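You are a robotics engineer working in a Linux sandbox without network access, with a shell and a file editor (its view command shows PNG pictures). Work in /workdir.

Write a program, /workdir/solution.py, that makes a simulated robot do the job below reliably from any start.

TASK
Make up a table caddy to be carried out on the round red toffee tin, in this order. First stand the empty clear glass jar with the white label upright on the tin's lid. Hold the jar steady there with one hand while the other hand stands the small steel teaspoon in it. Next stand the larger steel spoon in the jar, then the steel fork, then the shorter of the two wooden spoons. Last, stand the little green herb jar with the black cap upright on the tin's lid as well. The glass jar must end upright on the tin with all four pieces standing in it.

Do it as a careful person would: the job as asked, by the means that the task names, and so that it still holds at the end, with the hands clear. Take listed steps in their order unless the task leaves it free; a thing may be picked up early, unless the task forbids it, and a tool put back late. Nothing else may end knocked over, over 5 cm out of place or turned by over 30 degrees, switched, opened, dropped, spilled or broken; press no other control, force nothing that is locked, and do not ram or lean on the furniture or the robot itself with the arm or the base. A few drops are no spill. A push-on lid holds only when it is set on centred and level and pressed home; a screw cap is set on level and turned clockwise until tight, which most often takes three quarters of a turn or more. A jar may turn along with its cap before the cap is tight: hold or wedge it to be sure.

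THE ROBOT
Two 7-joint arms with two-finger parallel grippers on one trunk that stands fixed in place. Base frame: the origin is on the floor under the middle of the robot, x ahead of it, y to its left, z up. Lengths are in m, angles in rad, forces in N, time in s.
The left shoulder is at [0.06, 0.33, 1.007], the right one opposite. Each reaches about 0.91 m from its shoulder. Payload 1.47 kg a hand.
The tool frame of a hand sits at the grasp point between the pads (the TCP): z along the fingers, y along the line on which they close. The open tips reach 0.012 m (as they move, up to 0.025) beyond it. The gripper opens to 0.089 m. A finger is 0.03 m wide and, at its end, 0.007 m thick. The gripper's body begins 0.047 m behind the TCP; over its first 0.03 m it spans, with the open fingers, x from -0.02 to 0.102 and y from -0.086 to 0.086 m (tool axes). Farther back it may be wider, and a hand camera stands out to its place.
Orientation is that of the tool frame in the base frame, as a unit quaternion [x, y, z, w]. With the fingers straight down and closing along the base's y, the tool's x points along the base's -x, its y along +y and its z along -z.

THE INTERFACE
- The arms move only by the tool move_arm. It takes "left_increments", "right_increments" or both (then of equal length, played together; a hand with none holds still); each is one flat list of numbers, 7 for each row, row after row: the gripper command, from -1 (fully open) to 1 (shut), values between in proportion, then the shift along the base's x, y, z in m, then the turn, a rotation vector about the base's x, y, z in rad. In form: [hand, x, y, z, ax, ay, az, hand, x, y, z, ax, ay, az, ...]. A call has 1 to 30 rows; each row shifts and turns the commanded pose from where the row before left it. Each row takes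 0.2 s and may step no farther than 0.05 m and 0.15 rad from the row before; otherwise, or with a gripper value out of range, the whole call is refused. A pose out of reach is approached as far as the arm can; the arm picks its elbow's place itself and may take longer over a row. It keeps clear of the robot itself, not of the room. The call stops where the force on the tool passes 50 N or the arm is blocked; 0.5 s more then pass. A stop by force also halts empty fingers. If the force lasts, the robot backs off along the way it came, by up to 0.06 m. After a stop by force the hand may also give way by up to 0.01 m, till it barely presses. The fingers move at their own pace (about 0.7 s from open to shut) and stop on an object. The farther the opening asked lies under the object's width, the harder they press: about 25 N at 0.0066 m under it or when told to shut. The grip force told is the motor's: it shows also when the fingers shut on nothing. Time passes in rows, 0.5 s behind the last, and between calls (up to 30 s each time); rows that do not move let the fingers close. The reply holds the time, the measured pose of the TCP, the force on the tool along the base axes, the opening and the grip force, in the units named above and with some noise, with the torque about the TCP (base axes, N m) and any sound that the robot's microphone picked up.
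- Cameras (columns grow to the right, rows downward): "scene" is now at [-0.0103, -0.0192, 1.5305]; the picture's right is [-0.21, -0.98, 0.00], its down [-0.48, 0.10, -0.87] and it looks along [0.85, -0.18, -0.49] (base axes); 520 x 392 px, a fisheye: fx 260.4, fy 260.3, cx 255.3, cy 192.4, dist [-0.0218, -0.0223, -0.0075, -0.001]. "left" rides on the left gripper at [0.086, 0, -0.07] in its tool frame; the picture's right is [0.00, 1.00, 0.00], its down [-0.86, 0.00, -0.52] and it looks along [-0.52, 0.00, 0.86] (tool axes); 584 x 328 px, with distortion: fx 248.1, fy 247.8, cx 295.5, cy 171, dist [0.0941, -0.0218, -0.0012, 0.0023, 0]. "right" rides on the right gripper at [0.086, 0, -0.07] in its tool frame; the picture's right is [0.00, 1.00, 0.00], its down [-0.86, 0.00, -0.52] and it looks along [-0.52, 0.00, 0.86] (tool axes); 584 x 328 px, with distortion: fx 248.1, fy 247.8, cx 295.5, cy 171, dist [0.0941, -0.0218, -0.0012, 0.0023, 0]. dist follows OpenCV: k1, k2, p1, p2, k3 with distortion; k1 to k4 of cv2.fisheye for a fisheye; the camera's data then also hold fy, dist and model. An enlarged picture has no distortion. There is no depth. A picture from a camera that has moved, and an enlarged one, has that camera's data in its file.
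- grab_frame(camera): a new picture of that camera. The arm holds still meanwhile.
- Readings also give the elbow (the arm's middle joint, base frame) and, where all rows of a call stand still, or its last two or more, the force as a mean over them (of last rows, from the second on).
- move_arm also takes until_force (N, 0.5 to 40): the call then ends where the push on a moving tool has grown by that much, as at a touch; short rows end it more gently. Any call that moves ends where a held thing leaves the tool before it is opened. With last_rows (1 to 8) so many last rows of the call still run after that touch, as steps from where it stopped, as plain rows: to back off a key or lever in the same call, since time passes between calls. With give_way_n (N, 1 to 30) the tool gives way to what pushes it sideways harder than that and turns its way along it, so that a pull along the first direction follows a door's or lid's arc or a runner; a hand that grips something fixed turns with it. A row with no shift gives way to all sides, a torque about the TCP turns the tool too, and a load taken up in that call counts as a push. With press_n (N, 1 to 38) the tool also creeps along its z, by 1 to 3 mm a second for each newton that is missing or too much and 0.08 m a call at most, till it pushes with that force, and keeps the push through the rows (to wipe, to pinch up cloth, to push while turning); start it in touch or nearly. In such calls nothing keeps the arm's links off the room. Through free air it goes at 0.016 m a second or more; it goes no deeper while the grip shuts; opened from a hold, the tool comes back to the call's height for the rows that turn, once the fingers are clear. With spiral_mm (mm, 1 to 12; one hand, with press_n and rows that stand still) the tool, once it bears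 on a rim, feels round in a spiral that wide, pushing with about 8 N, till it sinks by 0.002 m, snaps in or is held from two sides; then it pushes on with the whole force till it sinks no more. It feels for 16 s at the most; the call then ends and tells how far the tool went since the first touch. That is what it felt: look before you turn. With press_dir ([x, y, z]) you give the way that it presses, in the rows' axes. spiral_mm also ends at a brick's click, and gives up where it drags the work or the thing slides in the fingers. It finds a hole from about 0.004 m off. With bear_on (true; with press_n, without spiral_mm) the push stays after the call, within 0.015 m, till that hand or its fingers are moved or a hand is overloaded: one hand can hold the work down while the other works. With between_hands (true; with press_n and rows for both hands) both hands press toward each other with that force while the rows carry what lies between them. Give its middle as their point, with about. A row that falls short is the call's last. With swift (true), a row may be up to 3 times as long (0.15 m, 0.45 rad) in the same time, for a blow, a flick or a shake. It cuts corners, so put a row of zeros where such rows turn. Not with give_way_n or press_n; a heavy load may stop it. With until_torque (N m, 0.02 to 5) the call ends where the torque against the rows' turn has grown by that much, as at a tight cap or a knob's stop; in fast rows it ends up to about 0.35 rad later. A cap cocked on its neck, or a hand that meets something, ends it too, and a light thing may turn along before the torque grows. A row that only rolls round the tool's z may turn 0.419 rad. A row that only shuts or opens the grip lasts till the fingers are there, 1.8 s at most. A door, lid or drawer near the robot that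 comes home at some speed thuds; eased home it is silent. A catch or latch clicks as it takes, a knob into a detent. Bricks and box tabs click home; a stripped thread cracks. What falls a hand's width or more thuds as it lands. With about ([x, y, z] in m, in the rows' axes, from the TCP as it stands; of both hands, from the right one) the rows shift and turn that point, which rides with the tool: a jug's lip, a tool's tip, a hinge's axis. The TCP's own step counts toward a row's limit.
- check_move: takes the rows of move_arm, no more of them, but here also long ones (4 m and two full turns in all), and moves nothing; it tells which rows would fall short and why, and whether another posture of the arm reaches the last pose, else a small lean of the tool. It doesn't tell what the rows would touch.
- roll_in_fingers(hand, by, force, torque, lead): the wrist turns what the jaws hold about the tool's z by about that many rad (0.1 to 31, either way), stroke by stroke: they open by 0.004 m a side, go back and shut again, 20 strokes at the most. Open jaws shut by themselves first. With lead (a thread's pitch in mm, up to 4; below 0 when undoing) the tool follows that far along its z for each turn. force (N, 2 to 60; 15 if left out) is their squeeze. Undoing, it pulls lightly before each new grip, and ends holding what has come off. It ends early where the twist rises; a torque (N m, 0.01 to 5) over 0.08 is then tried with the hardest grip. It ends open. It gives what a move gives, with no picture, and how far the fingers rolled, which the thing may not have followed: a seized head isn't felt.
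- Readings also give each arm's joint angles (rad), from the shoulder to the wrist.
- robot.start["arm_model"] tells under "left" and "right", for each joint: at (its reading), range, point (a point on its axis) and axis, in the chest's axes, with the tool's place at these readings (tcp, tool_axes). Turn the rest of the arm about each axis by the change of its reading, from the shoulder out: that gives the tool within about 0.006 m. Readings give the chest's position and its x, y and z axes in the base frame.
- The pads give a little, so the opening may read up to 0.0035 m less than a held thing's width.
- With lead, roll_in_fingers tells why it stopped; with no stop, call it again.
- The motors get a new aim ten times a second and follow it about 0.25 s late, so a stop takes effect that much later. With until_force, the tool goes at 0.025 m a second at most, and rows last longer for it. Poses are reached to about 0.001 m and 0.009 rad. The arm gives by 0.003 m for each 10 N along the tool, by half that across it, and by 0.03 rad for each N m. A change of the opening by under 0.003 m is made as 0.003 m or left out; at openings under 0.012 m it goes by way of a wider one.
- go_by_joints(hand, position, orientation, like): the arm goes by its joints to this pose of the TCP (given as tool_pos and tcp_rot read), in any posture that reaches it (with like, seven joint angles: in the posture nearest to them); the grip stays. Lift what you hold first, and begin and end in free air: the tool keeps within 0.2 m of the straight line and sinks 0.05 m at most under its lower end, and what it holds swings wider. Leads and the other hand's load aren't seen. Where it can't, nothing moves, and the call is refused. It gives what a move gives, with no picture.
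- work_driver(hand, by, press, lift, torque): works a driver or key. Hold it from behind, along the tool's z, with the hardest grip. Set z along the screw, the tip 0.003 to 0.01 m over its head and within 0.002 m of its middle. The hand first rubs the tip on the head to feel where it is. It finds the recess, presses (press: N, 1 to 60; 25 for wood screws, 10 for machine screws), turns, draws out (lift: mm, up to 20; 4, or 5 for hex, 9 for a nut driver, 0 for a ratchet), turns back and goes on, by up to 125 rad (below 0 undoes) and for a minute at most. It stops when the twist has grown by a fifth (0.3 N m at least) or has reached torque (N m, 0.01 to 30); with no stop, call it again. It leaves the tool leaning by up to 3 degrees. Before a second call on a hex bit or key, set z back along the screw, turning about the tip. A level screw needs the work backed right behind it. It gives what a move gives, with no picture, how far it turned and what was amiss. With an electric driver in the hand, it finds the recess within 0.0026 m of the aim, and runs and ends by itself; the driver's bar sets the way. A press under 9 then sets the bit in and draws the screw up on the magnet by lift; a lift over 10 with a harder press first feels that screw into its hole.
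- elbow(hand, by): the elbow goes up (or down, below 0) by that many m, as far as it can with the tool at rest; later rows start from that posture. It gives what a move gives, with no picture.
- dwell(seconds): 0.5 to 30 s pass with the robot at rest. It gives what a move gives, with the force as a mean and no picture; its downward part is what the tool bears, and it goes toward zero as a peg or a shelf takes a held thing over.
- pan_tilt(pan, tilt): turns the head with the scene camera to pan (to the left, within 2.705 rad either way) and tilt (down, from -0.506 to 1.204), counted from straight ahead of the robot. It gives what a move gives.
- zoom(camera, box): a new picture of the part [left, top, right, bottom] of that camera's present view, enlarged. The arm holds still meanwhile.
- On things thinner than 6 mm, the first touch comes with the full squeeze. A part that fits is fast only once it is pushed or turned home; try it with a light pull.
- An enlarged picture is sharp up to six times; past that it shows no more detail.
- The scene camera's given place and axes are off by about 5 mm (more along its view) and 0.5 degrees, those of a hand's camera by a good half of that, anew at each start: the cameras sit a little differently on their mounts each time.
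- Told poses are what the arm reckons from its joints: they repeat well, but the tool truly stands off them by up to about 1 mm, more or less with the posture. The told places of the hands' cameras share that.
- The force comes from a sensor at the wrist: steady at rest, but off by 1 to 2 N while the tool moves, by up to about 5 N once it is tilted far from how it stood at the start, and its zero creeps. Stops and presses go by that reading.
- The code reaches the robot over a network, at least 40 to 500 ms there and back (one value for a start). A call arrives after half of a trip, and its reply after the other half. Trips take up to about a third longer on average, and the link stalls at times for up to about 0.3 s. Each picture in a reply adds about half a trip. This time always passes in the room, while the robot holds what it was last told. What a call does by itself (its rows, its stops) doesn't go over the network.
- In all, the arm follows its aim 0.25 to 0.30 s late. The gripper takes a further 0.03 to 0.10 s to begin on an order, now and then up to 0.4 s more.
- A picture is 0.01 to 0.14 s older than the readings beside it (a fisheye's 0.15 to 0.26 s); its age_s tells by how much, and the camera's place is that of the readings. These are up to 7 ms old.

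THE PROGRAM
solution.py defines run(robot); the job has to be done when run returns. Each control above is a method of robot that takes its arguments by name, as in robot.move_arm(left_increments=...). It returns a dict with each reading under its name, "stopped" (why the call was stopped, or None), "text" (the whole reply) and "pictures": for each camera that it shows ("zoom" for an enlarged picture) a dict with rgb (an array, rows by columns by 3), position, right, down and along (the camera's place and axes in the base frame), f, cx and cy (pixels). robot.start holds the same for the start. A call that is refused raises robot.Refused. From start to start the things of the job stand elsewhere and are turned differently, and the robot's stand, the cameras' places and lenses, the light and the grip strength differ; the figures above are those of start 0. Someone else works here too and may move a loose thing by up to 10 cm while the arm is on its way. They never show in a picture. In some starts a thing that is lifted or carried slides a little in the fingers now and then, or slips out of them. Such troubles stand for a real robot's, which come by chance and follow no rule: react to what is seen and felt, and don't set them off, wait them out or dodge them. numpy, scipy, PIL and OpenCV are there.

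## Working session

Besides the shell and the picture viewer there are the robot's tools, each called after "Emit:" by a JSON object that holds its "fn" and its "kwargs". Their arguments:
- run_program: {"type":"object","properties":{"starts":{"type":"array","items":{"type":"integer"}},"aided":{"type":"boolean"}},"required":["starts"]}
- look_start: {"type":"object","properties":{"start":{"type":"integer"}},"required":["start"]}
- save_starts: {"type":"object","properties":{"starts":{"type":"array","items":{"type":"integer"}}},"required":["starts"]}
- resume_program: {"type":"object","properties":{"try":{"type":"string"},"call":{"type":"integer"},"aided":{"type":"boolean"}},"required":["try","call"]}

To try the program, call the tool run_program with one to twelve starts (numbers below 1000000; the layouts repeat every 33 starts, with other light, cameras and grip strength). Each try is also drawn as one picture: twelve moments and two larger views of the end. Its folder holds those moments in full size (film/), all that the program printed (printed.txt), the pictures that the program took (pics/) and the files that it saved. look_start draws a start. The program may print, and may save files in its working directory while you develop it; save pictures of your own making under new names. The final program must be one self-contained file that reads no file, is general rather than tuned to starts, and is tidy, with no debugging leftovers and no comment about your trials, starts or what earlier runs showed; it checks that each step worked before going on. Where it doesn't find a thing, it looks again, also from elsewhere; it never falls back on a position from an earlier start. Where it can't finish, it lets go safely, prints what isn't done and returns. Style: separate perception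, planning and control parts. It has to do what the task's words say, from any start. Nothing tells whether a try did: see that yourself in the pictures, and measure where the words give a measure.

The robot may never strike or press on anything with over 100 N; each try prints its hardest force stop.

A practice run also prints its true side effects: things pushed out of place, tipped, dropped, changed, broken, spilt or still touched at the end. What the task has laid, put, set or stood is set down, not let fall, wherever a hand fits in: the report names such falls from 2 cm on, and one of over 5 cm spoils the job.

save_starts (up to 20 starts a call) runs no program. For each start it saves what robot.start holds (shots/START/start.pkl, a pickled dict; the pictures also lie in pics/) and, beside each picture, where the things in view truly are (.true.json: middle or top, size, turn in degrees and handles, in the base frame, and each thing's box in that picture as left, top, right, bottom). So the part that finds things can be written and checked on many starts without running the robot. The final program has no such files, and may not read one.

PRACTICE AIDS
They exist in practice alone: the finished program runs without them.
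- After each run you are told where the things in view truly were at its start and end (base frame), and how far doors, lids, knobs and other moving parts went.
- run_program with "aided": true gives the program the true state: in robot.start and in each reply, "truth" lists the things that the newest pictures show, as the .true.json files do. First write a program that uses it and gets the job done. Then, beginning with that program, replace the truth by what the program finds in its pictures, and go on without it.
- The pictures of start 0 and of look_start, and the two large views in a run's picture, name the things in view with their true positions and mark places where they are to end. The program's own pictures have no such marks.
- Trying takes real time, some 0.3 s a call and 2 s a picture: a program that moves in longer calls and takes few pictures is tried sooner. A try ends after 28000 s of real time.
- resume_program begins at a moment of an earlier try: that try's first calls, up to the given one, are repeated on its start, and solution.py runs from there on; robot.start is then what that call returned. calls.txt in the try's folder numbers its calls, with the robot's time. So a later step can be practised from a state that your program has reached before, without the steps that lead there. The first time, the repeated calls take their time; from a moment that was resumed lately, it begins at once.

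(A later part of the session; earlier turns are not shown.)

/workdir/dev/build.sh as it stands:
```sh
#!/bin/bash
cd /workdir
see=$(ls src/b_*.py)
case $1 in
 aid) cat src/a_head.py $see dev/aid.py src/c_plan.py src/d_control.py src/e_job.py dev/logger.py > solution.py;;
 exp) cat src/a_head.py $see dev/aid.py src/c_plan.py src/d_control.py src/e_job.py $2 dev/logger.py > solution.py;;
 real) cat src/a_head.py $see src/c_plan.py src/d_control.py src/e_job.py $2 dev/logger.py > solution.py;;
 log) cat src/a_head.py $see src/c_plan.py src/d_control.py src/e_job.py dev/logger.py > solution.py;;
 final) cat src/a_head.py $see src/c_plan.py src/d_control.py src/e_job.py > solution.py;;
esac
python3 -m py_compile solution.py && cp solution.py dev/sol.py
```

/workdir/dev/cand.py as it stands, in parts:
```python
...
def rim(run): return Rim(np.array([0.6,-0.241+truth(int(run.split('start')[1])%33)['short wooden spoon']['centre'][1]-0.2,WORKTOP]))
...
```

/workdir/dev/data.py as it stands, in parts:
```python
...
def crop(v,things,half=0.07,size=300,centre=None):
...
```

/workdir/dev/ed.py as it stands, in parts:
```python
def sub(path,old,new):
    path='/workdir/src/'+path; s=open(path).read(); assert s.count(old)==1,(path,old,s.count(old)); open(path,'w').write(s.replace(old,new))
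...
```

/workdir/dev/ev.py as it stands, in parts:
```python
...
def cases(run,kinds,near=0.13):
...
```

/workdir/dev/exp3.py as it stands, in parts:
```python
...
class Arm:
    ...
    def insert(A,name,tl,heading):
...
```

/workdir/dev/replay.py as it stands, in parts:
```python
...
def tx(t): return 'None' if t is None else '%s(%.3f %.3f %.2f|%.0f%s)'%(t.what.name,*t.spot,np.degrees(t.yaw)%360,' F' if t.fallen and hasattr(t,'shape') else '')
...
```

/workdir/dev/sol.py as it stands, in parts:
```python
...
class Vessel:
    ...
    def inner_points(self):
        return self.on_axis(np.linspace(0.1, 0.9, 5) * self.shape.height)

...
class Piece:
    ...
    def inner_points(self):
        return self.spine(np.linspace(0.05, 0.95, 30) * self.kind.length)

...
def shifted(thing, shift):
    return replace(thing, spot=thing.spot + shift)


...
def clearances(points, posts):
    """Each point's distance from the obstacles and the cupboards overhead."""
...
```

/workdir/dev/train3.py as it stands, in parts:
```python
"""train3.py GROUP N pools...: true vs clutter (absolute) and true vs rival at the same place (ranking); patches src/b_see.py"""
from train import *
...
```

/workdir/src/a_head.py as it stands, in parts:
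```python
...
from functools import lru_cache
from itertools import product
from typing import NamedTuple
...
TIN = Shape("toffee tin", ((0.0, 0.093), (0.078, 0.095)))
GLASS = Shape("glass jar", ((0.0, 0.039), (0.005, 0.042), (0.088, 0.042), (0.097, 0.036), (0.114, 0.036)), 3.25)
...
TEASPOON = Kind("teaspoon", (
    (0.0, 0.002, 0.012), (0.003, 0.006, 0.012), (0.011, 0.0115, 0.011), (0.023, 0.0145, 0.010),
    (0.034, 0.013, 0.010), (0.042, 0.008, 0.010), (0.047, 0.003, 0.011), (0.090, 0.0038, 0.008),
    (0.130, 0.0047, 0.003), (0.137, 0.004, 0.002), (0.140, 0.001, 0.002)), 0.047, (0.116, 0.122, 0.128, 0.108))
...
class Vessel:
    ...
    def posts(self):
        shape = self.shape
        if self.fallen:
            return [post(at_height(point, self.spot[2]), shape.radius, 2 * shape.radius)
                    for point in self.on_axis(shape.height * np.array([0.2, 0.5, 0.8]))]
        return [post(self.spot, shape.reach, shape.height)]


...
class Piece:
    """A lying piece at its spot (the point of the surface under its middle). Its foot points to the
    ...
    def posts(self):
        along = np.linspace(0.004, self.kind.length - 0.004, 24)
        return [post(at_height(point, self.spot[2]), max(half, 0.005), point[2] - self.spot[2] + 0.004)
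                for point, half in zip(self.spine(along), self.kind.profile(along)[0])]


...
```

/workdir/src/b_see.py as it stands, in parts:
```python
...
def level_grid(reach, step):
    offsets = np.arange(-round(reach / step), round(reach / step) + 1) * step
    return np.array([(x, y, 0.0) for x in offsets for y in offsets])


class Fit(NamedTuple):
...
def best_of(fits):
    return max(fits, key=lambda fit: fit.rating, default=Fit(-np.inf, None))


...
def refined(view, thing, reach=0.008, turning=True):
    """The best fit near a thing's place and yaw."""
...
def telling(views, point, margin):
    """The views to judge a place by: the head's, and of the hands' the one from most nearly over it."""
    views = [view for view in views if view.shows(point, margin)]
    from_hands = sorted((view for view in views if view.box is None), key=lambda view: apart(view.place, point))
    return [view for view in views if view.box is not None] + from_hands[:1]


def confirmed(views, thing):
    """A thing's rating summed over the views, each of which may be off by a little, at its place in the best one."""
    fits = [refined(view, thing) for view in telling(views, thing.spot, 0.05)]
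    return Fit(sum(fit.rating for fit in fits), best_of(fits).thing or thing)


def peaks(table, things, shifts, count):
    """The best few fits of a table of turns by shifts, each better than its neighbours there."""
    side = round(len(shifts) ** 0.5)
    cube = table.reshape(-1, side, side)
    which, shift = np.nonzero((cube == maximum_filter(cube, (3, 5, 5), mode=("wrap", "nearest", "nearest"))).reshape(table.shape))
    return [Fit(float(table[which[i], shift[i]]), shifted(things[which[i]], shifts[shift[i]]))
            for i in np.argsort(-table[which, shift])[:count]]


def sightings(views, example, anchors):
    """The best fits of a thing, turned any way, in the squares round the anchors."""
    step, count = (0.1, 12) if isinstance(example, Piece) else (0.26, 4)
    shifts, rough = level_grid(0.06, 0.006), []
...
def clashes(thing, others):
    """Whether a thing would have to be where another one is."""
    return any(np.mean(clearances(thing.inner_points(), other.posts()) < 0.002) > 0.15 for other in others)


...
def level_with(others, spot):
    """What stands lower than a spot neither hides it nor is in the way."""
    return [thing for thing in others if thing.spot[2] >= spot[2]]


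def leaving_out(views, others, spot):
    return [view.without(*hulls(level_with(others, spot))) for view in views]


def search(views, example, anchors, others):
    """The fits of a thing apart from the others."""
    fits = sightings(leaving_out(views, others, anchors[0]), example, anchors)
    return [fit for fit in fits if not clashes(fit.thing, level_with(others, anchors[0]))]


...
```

```bash
cd /workdir/dev; cat data.py replay.py logger.py; cat trace.py; cat ev.py
```

```text
"""all logged pictures as pinhole pictures with the truth known at that time"""
import sys,glob,pickle,os
from common import *
from lg import *
def pinhole(p):
    if p.get('dist') is None or p.get('model')=='fisheye': return p
    K=np.array([[p['f'],0,p['cx']],[0,p['fy'],p['cy']],[0,0,1]]); K2=np.array([[255.9,0,296.8],[0,255.9,169.8],[0,0,1]])
    m=cv2.initUndistortRectifyMap(K,np.array(p['dist'],float),None,K2,(584,327),cv2.CV_32FC2)[0]
    return dict(p,rgb=cv2.remap(p['rgb'],m,None,cv2.INTER_CUBIC,borderMode=cv2.BORDER_REPLICATE),f=255.9,fy=255.9,cx=296.8,cy=169.8,dist=None)
def records(run):
    out=[]; T={}; byn={e['n']:(p,l) for e,p,l in shots(run)}
    for e in log(run):
        seen=set()
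        for t in e.get('truth',[]):
            if 'centre' in t: T[t['name']]=t; seen.add(t['name'])
            elif 'top' in t: T[t['name']+' top']=t
        if e['n'] in byn:
            p,l=byn[e['n']]; out.append(dict(run=run,n=e['n'],cam=e['args']['camera'],box=e['args'].get('box'),path=p,fn=fn(e),T=dict(T),seen=seen,last={k:v for k,v in l.items() if k!='truth'}))
    return out
def pic(r): return pinhole(load(r['path']))
def runs(*pre): return [d.split('/')[-1] for p in pre for d in sorted(glob.glob(f'/workdir/runs/{p}*'))]
def allrec(*pre): return [r for run in runs(*pre) for r in records(run)]
import sol
from sol import *
NAMES={TIN:'tin of toffees',GLASS:'glass jar',HERB:'spice jar',SALT:'salt canister',**{k:k.name for k in KINDS}}
def true(r,w):
    t=r['T'].get(NAMES[w])
    if not t and w is SALT and 'salt lid' not in r['T']: t=dict(centre=np.array(truth(int(r['run'].split('start')[1])%33)['short wooden spoon']['centre'])+[0.288,-0.262,0],foot_top_z=[0.91],yaw=0)
    if not t and w is SALT and 'salt lid' in r['T']: t=dict(r['T']['salt lid'],foot_top_z=[0.91])
    if not t: return None
    z=t['foot_top_z'][0]; spot=at_height(t['centre'],WORKTOP if z<0.96 else LID); yaw=deg(t['yaw'])
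    if z>0.92 and not (abs(z-LID)<0.002 and isinstance(w,Shape)): return None
    if isinstance(w,Kind): return Piece(w,spot,yaw+(np.pi/2 if w.wooden else 0))
    if t.get('tilt',0)>60: return Vessel(w,spot,azimuth_of(np.array(t['centre'])-r['T']['glass jar top']['top']) if w is GLASS else yaw,True)
    return Vessel(w,spot,yaw)
def crop(v,things,half=0.07,size=300,centre=None):
    c=centre if centre is not None else things[0].spot+(things[0].shape.height/2*UP if isinstance(things[0],Vessel) else 0)
    uv=v.project(c); h=half*v.focal/v.to_camera(c)[2]; k=size/2/h
    im=cv2.warpAffine(v.rgb,np.float32([[k,0,size/2-k*uv[0]],[0,k,size/2-k*uv[1]]]),(size,size),flags=cv2.INTER_CUBIC)
    im=np.clip(im.astype(float)*120/max(np.percentile(im,70),20),0,255).astype(np.uint8)
    for t,col in zip(things,((0,255,255),(255,0,255),(255,255,0))):
        for nm,pt in parts_of(v,t,60).items():
            if nm in ('outline','rim','handle edge','head edge'):
                for p in v.project(pt[:,0]): cv2.circle(im,tuple(int(x) for x in np.round(((p-uv)*k+size/2)*16)),14,col,-1,cv2.LINE_AA,4)
    return im
def tool(r):
    l=r['last']; s=r['cam']; return np.array(l[s+'_tool_pos']),Rotation.from_quat(l[s+'_tcp_rot']).as_matrix(),l[s+'_finger_gap']
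def views(run):
    """calibrated views of a run (cached)"""
    f=f'/tmp/views/{run}.pkl'; os.makedirs('/tmp/views',exist_ok=True)
    if not os.path.exists(f):
        V=views0(run); head=None
        for r,v in V:
            if r['cam']=='scene' and head is None:
                t=true(r,TIN); g=best_of(sightings([v],t,[t.spot])).thing; a,b=[(x.spot+0.078*UP-v.place)/np.linalg.norm(x.spot+0.078*UP-v.place) for x in (g,t)]
                head=Rotation.from_rotvec(np.cross(a,b)).as_matrix()
            if r['cam']=='scene': v.axes=v.axes@head.T
            elif not r['box']: v.visible[:,:4]=v.visible[:,-6:]=v.visible[:3]=v.visible[-3:]=0
        pickle.dump([(r,v.place,v.axes,v.visible.astype(bool)) for r,v in V],open(f,'wb'))
    out=[]
    for r,p,A,vis in pickle.load(open(f,'rb')):
        v=View(pic(r)); v.place,v.axes,v.visible=p,A,vis.astype(np.float32); out.append((r,v))
        if r['cam']=='scene': v.box=r['box']; v.earlier=next(w for q,w in out if q['cam']=='scene' and q['box']==r['box'])
    return out
def views0(run):
    C={'left':HandCamera(),'right':HandCamera()}; out=[]; R=records(run)
    for r in R:
        if r['cam']=='scene':
            if r['box']: out.append((r,View(pic(r))))
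        elif r['box'] and r['box'][0]>0:
            v=View(pic(r)); c=C[r['cam']]; v.place=v.place+tool(r)[1]@c.OFFSETS[c.evidence.argmax()]; out.append((r,v))
        else:
            c=C[r['cam']]; out.append((r,c.view(pic(r),*tool(r),True))); r['off']=c.OFFSETS[c.evidence.argmax()]; r['ev']=c.evidence.max()
    return out
"""replay a logged run through a program: python3 replay.py RUN [own|cur] -> import and use"""
import sys,glob,importlib.util,json,pickle,numpy as np
from common import *
from lg import log,shots,fn
class End(Exception): pass
class Replay:
    class Refused(Exception): pass
    def __init__(s,run,stop=None,hook=None):
        s.L=log(run); s.P={e['n']:p for e,p,l in shots(run)}; s.n=0; s.stop=stop; s.hook=hook
        s.start=dict(s.L[0]); k=int(run.split('start')[1])
        if 'arm_model' not in s.start: s.start['arm_model']=start(k if k<36 else k%33)['arm_model']
    def __getattr__(s,name):
        def f(**k):
            s.n+=1
            if s.n>=len(s.L) or (s.stop and s.n>s.stop): raise End()
            e=dict(s.L[s.n])
            if e['call']!=name: raise End(f'diverged at {s.n}: {name} vs {e["call"]}')
            e['pictures']={e['pics'][0]:load(s.P[s.n])} if e['pics'] else {}
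            if s.hook: s.hook(s.n)
            return e
        return f
def module(run=None):
    path=glob.glob(f'/workdir/runs/{run}*')[0]+'/solution.py' if run else '/workdir/dev/sol.py'
    spec=importlib.util.spec_from_file_location('prog',path); m=importlib.util.module_from_spec(spec); sys.modules['prog']=m; spec.loader.exec_module(m); return m
def tx(t): return 'None' if t is None else '%s(%.3f %.3f %.2f|%.0f%s)'%(t.what.name,*t.spot,np.degrees(t.yaw)%360,' F' if t.fallen and hasattr(t,'shape') else '')
def play(run,stop=None,own=True,verbose=True,m=None):
    m=m or module(run if own else None); r=Replay(run,stop); C=m.Caddy(r)
    if verbose:
        s0=m.search
        def search(*a,**k):
            f=s0(*a,**k); print('   n',r.n,'search',tx(f.thing),'%.1f'%f.rating); return f
        m.search=search
    try: C.make()
    except End as e: print('end',r.n,e)
    return m,C,r
if __name__=='__main__':
    play(sys.argv[1],int(sys.argv[2]) if len(sys.argv)>2 else None)


class _Logged:
    def __init__(s,robot):
        s._r=robot; s.start=robot.start; s.Refused=robot.Refused; s._f=open('log.jsonl','w'); s._n=0; s._put('start',{},robot.start)
    def _put(s,name,k,r):
        import json,sys,time
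        f=sys._getframe(2); st=[]
        while f: st.append(f.f_code.co_name+':'+str(f.f_lineno)); f=f.f_back
        d={a:b for a,b in r.items() if a not in('pictures','text')}
        d.update(n=s._n,call=name,args={a:(len(b)//7 if a.endswith('increments') else b) for a,b in k.items()},stack=st,pics=list(r.get('pictures',{})),heard=[l for l in r.get('text','').split('\n') if 'heard' in l],cpu=time.process_time())
        s._f.write(json.dumps(d,default=lambda o:o.tolist())+'\n'); s._f.flush(); s._n+=1
    def __getattr__(s,name):
        def f(**k):
            r=getattr(s._r,name)(**k); s._put(name,k,r); return r
        return f
_run=run
def run(robot): _run(_Logged(robot))
"""python3 trace.py RUN [stop]: what was believed vs truth, round by round (own program)"""
import sys; sys.path.insert(0,'/workdir/dev')
from replay import *
def trace(run,stop=None,own=True):
    m=module(run if own else None); r=Replay(run,stop); C=m.Caddy(r)
    NM={m.TIN:'tin of toffees',m.GLASS:'glass jar',m.HERB:'spice jar',m.SALT:'salt canister',**{k:k.name for k in m.KINDS}}
    def T(w):
        t={x['name']:x for e in r.L[:r.n+1] for x in e.get('truth',[]) if 'centre' in x}.get(NM[w])
        return None if not t else (t['centre'],(t['yaw']+(90 if w is m.WOODEN_SPOON else 0))%360)
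    def err(th):
        if th is None: return 'None'
        t=T(th.what); 
        if t is None: return tx(th)
        d=np.hypot(*(th.spot[:2]-t[0][:2]))*1e3; dy=abs((np.degrees(th.yaw)-t[1]+180)%360-180) if isinstance(th,m.Piece) else 0
        return '%s ok%.0f'%(th.what.name[:5],d) if d<8 and dy<6 else tx(th)+' TRUE(%.3f %.3f %.2f|%.0f)'%(*t[0],t[1])
    p0=m.Sight.pieces
    def pieces(s,wanted,*a):
        f=p0(s,wanted,*a)
        if wanted in f: print(r.n,'  fit',err(f[wanted].thing),'%.1f'%f[wanted].rating)
        return f
    m.Sight.pieces=pieces
    c0=m.Sight.close_look
    def cl(s,arm,thing,*a):
        t=c0(s,arm,thing,*a)
        if t is None or 'ok' not in err(t): print(r.n,'  close',err(t))
        return t
    m.Sight.close_look=cl
    s0=C.take_step
    def ts(step): print(r.n,'STEP',step.name); s0(step)
    C.take_step=ts
    s1=C.slide_into_the_open
    def sl(*a): print(r.n,'  slide'); s1(*a)
    C.slide_into_the_open=sl
    try: C.make()
    except End as e: print('end',r.n,e)
    return m,C,r
if __name__=='__main__': trace(sys.argv[1],int(sys.argv[2]) if len(sys.argv)>2 else None)
"""local search for pieces with the head's views and one hand view; prints true and false ratings"""
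import os; os.environ['OMP_NUM_THREADS']='1'; os.environ['OPENBLAS_NUM_THREADS']='1'
from data import *
from replay import tx
from cand import rim
import time,multiprocessing as mp
cv2.setNumThreads(1)
def same(t,f,tol=0.014): return t is not None and apart(t.spot,f.spot)<tol and abs(nearest_angle(f.yaw-t.yaw,0))<0.2
def cases(run,kinds,near=0.13):
    heads=[]; done=set(); last=-9
    for r,v in views(run):
        if r['cam']=='scene':
            if 'scan' in r['fn'] or (run<'012' and 'survey' in r['fn']): heads=(heads if r['n']==last+1 else [])+[v]; last=r['n']
            continue
        if (r['box'] and r['box'][0]>0) or v.axes[2,2]>-0.99 or v.place[2]<1.2: continue
        T={w:true(r,w) for w in NAMES}; T={w:t for w,t in T.items() if t is not None}
        for k in kinds:
            if k in T and apart(T[k].spot,v.place)<near:
                key=(k.name,*np.round(T[k].spot,2),*np.round(v.place[:2]/0.04),len(heads) and bool(T[GLASS].spot[2]>0.95) if GLASS in T else 0)
                if key not in done: done.add(key); yield r,k,T,heads[:2],v
def job(run):
    out=[]
    for r,k,T,heads,v in cases(run,[k for k in KINDS if k.name[:2] in sys.argv[1].split(',')]):
        others=[t for w,t in T.items() if w is not k and not(w is GLASS and t.spot[2]<0.95)]+[rim(run)]; t=T[k]; t0=time.time()
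        vs=leaving_out(heads+[v],others,t.spot); A=list(t.spot+[0.02,0.03,0]+level_grid(0.11,0.11))
        C=[f for f in sightings(vs,Piece(k,t.spot,0,False),A)]; rank=next((i for i,f in enumerate(C) if same(t,f.thing)),-1); C=[f for f in C if not clashes(f.thing,others)]
        F=best_of(f for f in C if not (apart(t.spot,f.thing.spot)<0.03 and abs(nearest_angle(f.thing.yaw-t.yaw,0))<0.3))
        out.append((k.name,run,r['n'],rank,confirmed(vs,t).rating,best_of(f for f in C if same(t,f.thing)).rating,F.rating,tx(F.thing),tx(t),time.time()-t0))
    return out
if __name__=='__main__':
    with mp.Pool(2,maxtasksperchild=1) as p: O=sum(p.map(job,runs(*sys.argv[2:]),1),[])
    for k in dict.fromkeys(o[0] for o in O):
        L=[o for o in O if o[0]==k]; print(k,len(L),'t%.1f'%np.mean([o[-1] for o in L]),'ranks',np.bincount([o[3]+1 for o in L]),'true',np.round(sorted(o[4] for o in L)[:8],1),'false',np.round(sorted(-o[6] for o in L)[:8],1))
        for o in sorted(L,key=lambda o:o[5]-o[6])[:7]: print('   ',o[1],o[2],'rank',o[3],'%.1f %.1f F %.1f'%o[4:7],o[7][-22:],o[8][-22:])
```

```bash
cd /workdir/dev; cat > /tmp/m1.py <<'E'
import sys; sys.path.insert(0,'/workdir/dev'); sys.argv=['x','te']
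from ev import *
run='017_start100'
for r,k,T,heads,v in cases(run,[TEASPOON]):
    if r['n']!=19: continue
    others=[t for w,t in T.items() if w is not k and not(w is GLASS and t.spot[2]<0.95)]+[rim(run)]; t=T[k]
    print([tx(o) if not isinstance(o,Rim) else o.spot for o in others], tx(t), v.place,len(heads))
    vs=leaving_out(heads+[v],others,t.spot); A=list(t.spot+[0.02,0.03,0]+level_grid(0.11,0.11))
    for f in sightings(vs,Piece(k,t.spot,0,False),A): print('%.1f'%f.rating,tx(f.thing),clashes(f.thing,others))
    print(confirmed(vs,t).rating, clashes(t,others))
    cv2.imwrite('/tmp/a.png',cv2.cvtColor(np.hstack([crop(x,[t],0.16,420) for x in (heads[0],v)]),cv2.COLOR_RGB2BGR))
E
python3 /tmp/m1.py
```

```text
['toffee tin(0.476 -0.051 0.91|357)', 'herb jar(0.400 -0.190 0.91|270)', 'salt canister(0.678 -0.062 0.91|218)', 'spoon(0.464 0.250 0.91|93)', 'fork(0.520 0.200 0.91|270)', 'short wooden spoon(0.390 0.200 0.91|90)', array([ 0.6  , -0.241,  0.91 ])] teaspoon(0.531 -0.191 0.91|0) [ 0.52448757 -0.16137938  1.27609425] 2
6.0 teaspoon(0.544 -0.140 0.91|174) True
4.4 teaspoon(0.587 -0.038 0.91|196) True
5.9 teaspoon(0.549 -0.106 0.91|146) True
5.3 teaspoon(0.570 -0.077 0.91|129) True
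6.0 teaspoon(0.583 -0.109 0.91|130) True
4.7 teaspoon(0.571 -0.081 0.91|111) True
4.4 teaspoon(0.557 -0.062 0.91|131) True
5.9 teaspoon(0.583 -0.109 0.91|130) True
5.8 teaspoon(0.550 -0.106 0.91|145) True
6.0 teaspoon(0.549 -0.106 0.91|146) True
2.3 teaspoon(0.625 -0.062 0.91|4) True
6.6 teaspoon(0.643 -0.037 0.91|314) True
11.00608515739441 False
```

View /tmp/a.png

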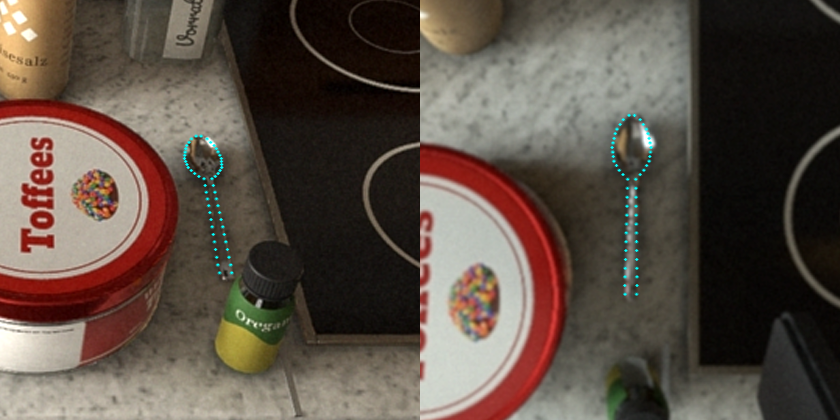

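```bash
cd /workdir/dev; cat ed.py; python3 - <<'E'
from ed import *
sub('b_see.py','''def peaks(table, things, shifts, count):
    """The best few fits of a table of turns by shifts, each better than its neighbours there."""
    side = round(len(shifts) ** 0.5)
    cube = table.reshape(-1, side, side)
    which, shift = np.nonzero((cube == maximum_filter(cube, (3, 5, 5), mode=("wrap", "nearest", "nearest"))).reshape(table.shape))
    return [Fit(float(table[which[i], shift[i]]), shifted(things[which[i]], shifts[shift[i]]))
            for i in np.argsort(-table[which, shift])[:count]]


def sightings(views, example, anchors):
    """The best fits of a thing, turned any way, in the squares round the anchors."""
''','''def best_around(table, size):
    """For each entry of a table of turns by shifts, the best in a neighbourhood of this size."""
    side = round(table.shape[1] ** 0.5)
    return maximum_filter(table.reshape(-1, side, side), size, mode=("wrap", "nearest", "nearest")).reshape(table.shape)


def peaks(table, things, shifts):
    """The fits of a table of turns by shifts that are better than their neighbours there, best first."""
    which, shift = np.nonzero(table == best_around(table, (3, 5, 5)))
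    for i in np.argsort(-table[which, shift])[:60]:
        yield Fit(float(table[which[i], shift[i]]), shifted(things[which[i]], shifts[shift[i]]))


def clashes(thing, posts, share=0.15):
    """Whether more than a share of a thing would have to be where others are."""
    return np.mean(clearances(thing.inner_points(), posts) < 0.002) > share


def sightings(views, example, anchors, posts=()):
    """The best fits of a thing, turned any way, in the squares round the anchors and apart from the obstacles."""
''')
sub('b_see.py','''            side = round(len(shifts) ** 0.5)
            lenient = [maximum_filter(table.reshape(-1, side, side), (1, 3, 3)).reshape(table.shape) for table in tables]
            rough += peaks(0.7 * sum(lenient) + 0.3 * sum(tables), things, shifts, count // 2)
    return [confirmed(views, fit.thing) for fit in sorted(rough, key=lambda fit: -fit.rating)[:count]]
''','''            table = sum(0.7 * best_around(table, (1, 3, 3)) + 0.3 * table for table in tables)
            rough += islice((fit for fit in peaks(table, things, shifts) if not clashes(fit.thing, posts, 0.25)), count // 2)
    fits = [confirmed(views, fit.thing) for fit in sorted(rough, key=lambda fit: -fit.rating)[:count]]
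    return [fit for fit in fits if not clashes(fit.thing, posts)]
''')
E
grep -n "clashes" ../src/*.py *.py | grep -v "^sol.py"
```

```text
def sub(path,old,new):
    path='/workdir/src/'+path; s=open(path).read(); assert s.count(old)==1,(path,old,s.count(old)); open(path,'w').write(s.replace(old,new))
def between(path,a,b,new):
    path='/workdir/src/'+path; s=open(path).read(); i=s.index(a); j=s.index(b,i) if b else len(s); open(path,'w').write(s[:i]+new+s[j:])
../src/b_see.py:359:def clashes(thing, posts, share=0.15):
../src/b_see.py:373:            rough += islice((fit for fit in peaks(table, things, shifts) if not clashes(fit.thing, posts, 0.25)), count // 2)
../src/b_see.py:375:    return [fit for fit in fits if not clashes(fit.thing, posts)]
../src/b_see.py:388:def clashes(thing, others):
../src/b_see.py:409:    return [fit for fit in fits if not clashes(fit.thing, level_with(others, anchors[0]))]
../src/b_see.py:427:    if last and not clashes(last, level_with(others, last.spot)):
../src/b_see.py:443:        if fit.thing and clashes(fit.thing, level_with(taken, fit.thing.spot)):
ev.py:26:        C=[f for f in sightings(vs,Piece(k,t.spot,0,False),A)]; rank=next((i for i,f in enumerate(C) if same(t,f.thing)),-1); C=[f for f in C if not clashes(f.thing,others)]
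feat.py:10:        if not c['true'] and clashes(Piece(k,*c['poses'][-1]),[rim(run)]): continue
reach.py:16:        if clashes(pc,[T[TIN],T[SALT]]): out+=' '; continue
top.py:17:            f=best_of(f for f in sightings([vs],[Piece(k,nad,0)],[nad+s for s in level_grid(0.12,0.12) if 0.36<(nad+s)[0]<0.8],3) if not clashes(f.thing,T.values()))
```

```bash
cd /workdir/dev; python3 - <<'E'
from ed import *
sub('b_see.py','''def clashes(thing, others):
    """Whether a thing would have to be where another one is."""
    return any(np.mean(clearances(thing.inner_points(), other.posts()) < 0.002) > 0.15 for other in others)


''','')
sub('b_see.py','''def clashes(thing, posts, share=0.15):
    """Whether more than a share of a thing would have to be where others are."""
    return np.mean(clearances(thing.inner_points(), posts) < 0.002) > share
''','''def clashes(thing, others, share=0.15):
    """Whether more than a share of a thing would have to be where another one is."""
    points = thing.inner_points()
    return any(np.mean(clearances(points, other.posts()) < 0.002) > share for other in others)
''')
sub('b_see.py','def sightings(views, example, anchors, posts=()):','def sightings(views, example, anchors, others=()):')
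sub('b_see.py','and apart from the obstacles.','and apart from the others.')
sub('b_see.py','clashes(fit.thing, posts, 0.25)','clashes(fit.thing, others, 0.25)')
sub('b_see.py','clashes(fit.thing, posts)]','clashes(fit.thing, others)]')
sub('b_see.py','''    """The fits of a thing apart from the others."""
    fits = sightings(leaving_out(views, others, anchors[0]), example, anchors)
    return [fit for fit in fits if not clashes(fit.thing, level_with(others, anchors[0]))]
''','''    """The fits of a thing in what the others leave of the pictures."""
    return sightings(leaving_out(views, others, anchors[0]), example, anchors, level_with(others, anchors[0]))
''')
sub('a_head.py','from itertools import product','from itertools import islice, product')
E
./build.sh log; sed -i 's/sightings(vs,Piece(k,t.spot,0,False),A)\]/sightings(vs,Piece(k,t.spot,0,False),A,others)]/' ev.py; sed -i 's/Piece(k,t.spot,0,False),A)/Piece(k,t.spot,0,False),A,others)/' /tmp/m1.py; python3 /tmp/m1.py; time python3 ev.py te 014 015 016 017
```

```text
['toffee tin(0.476 -0.051 0.91|357)', 'herb jar(0.400 -0.190 0.91|270)', 'salt canister(0.678 -0.062 0.91|218)', 'spoon(0.464 0.250 0.91|93)', 'fork(0.520 0.200 0.91|270)', 'short wooden spoon(0.390 0.200 0.91|90)', array([ 0.6  , -0.241,  0.91 ])] teaspoon(0.531 -0.191 0.91|0) [ 0.52448757 -0.16137938  1.27609425] 2
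4.5 teaspoon(0.581 -0.023 0.91|113) False
3.1 teaspoon(0.586 -0.029 0.91|128) False
4.3 teaspoon(0.568 -0.015 0.91|103) False
7.5 teaspoon(0.579 0.022 0.91|145) False
11.0 teaspoon(0.536 -0.192 0.91|359) False
3.4 teaspoon(0.591 0.011 0.91|147) False
11.00608515739441 False
teaspoon 58 t3.5 ranks [ 3 54  0  0  0  1] true [ 6.2  6.8  8.2 11.  11.3 11.5 11.7 12.1] false [-15.4 -13.3 -11.7 -10.5 -10.3  -9.9  -9.5  -9.4]
    016_start72 181 rank -1 8.2 -inf F 10.3 0.459 -0.274 0.91|183) 0.527 -0.175 0.91|141)
    016_start72 183 rank -1 6.8 -inf F 9.5 0.500 -0.276 0.91|186) 0.527 -0.175 0.91|141)
    016_start72 225 rank -1 6.2 -inf F 8.4 0.458 -0.273 0.91|181) 0.529 -0.175 0.91|160)
    016_start72 19 rank 0 11.5 11.5 F 9.4 0.505 -0.280 0.91|189) n(0.530 -0.230 0.91|0)
    015_start72 17 rank 0 12.1 12.1 F 9.4 0.501 -0.280 0.91|189) n(0.530 -0.230 0.91|0)
    017_start104 93 rank 0 12.3 12.3 F 9.0 (0.649 0.017 0.91|345) n(0.530 -0.180 0.91|0)
    017_start100 19 rank 4 11.0 11.0 F 7.5 (0.579 0.022 0.91|145) n(0.531 -0.191 0.91|0)
real	1m59.477s
user	3m40.364s
sys	0m5.610s
```

```bash
cd /workdir/dev; cat > /tmp/m1.py <<'E'
import sys; sys.path.insert(0,'/workdir/dev'); run=sys.argv[1]; NS=list(map(int,sys.argv[2:])); sys.argv=['x','te']
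from ev import *
ims=[]
for r,k,T,heads,v in cases(run,[TEASPOON]):
    if r['n'] not in NS: continue
    others=[t for w,t in T.items() if w is not k and not(w is GLASS and t.spot[2]<0.95)]+[rim(run)]; t=T[k]
    print(r['n'],tx(T[TIN]),others[-1].spot, tx(t), v.place,len(heads))
    vs=leaving_out(heads+[v],others,t.spot); A=list(t.spot+[0.02,0.03,0]+level_grid(0.11,0.11))
    F=sightings(vs,Piece(k,t.spot,0,False),A,others); f=best_of(F)
    print([(round(refined(x,t).rating,1),round(refined(x,f.thing).rating,1)) for x in telling(vs,t.spot,0.05)], clashes(t,others))
    ims.append(np.hstack([crop(x,[t,f.thing],0.16,420) for x in (heads[0],v)]))
cv2.imwrite('/tmp/a.png',cv2.cvtColor(np.vstack(ims),cv2.COLOR_RGB2BGR))
E
python3 /tmp/m1.py 016_start72 19 181
```

```text
Traceback (most recent call last):
  File "/tmp/m1.py", line 4, in <module>
    for r,k,T,heads,v in cases(run,[TEASPOON]):
                         ~~~~~^^^^^^^^^^^^^^^^
  File "/workdir/dev/ev.py", line 11, in cases
    for r,v in views(run):
               ~~~~~^^^^^
  File "/workdir/dev/data.py", line 52, in views
    V=views0(run); head=None
  File "/workdir/dev/data.py", line 66, in views0
    C={'left':HandCamera(),'right':HandCamera()}; out=[]; R=records(run)
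                                                            ~~~~~~~^^^^^
  File "/workdir/dev/data.py", line 11, in records
    out=[]; T={}; byn={e['n']:(p,l) for e,p,l in shots(run)}
                                                 ~~~~~^^^^^
  File "/workdir/dev/lg.py", line 9, in shots
    d=glob.glob(f'/workdir/runs/{run}*')[0]; P=[f[:-4] for f in sorted(glob.glob(d+'/pics/*.png'),key=lambda f:int(f.split('/')[-1].split('_')[0])) if not f.split('/')[-1].startswith('000_')]
      ~~~~~~~~~~~~~~~~~~~~~~~~~~~~~~~~~~^^^
IndexError: list index out of range
```

View /tmp/a.png

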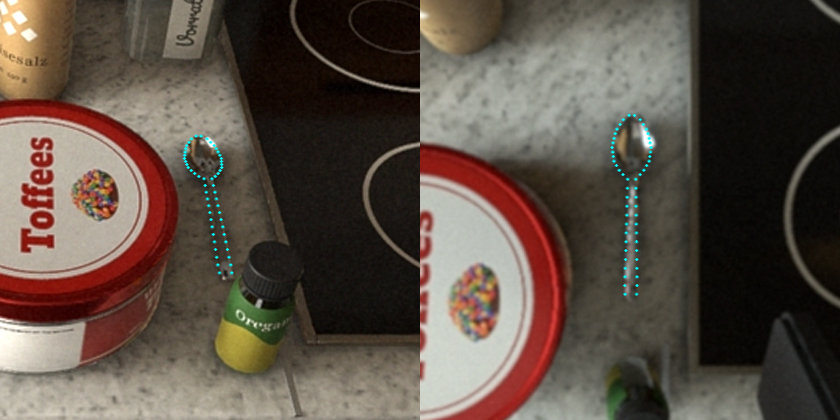

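```bash
cd /workdir/dev; sed -i 's/; run=sys.argv\[1\]/; RUN=sys.argv[1]/; s/^ims=\[\]/ims=[]; run=RUN/' /tmp/m1.py; python3 /tmp/m1.py 016_start72 19 181
```

```text
19 toffee tin(0.480 -0.080 0.91|270) [ 0.6   -0.291  0.91 ] teaspoon(0.530 -0.230 0.91|0) [ 0.52057723 -0.15902279  1.27701394] 2
[(1.0, 1.0), (10.5, 10.5)] False
181 toffee tin(0.480 -0.080 0.91|270) [ 0.6   -0.291  0.91 ] teaspoon(0.527 -0.175 0.91|141) [ 0.59899018 -0.20197675  1.27838912] 2
[(1.8, 1.4), (6.3, 8.1)] True
```

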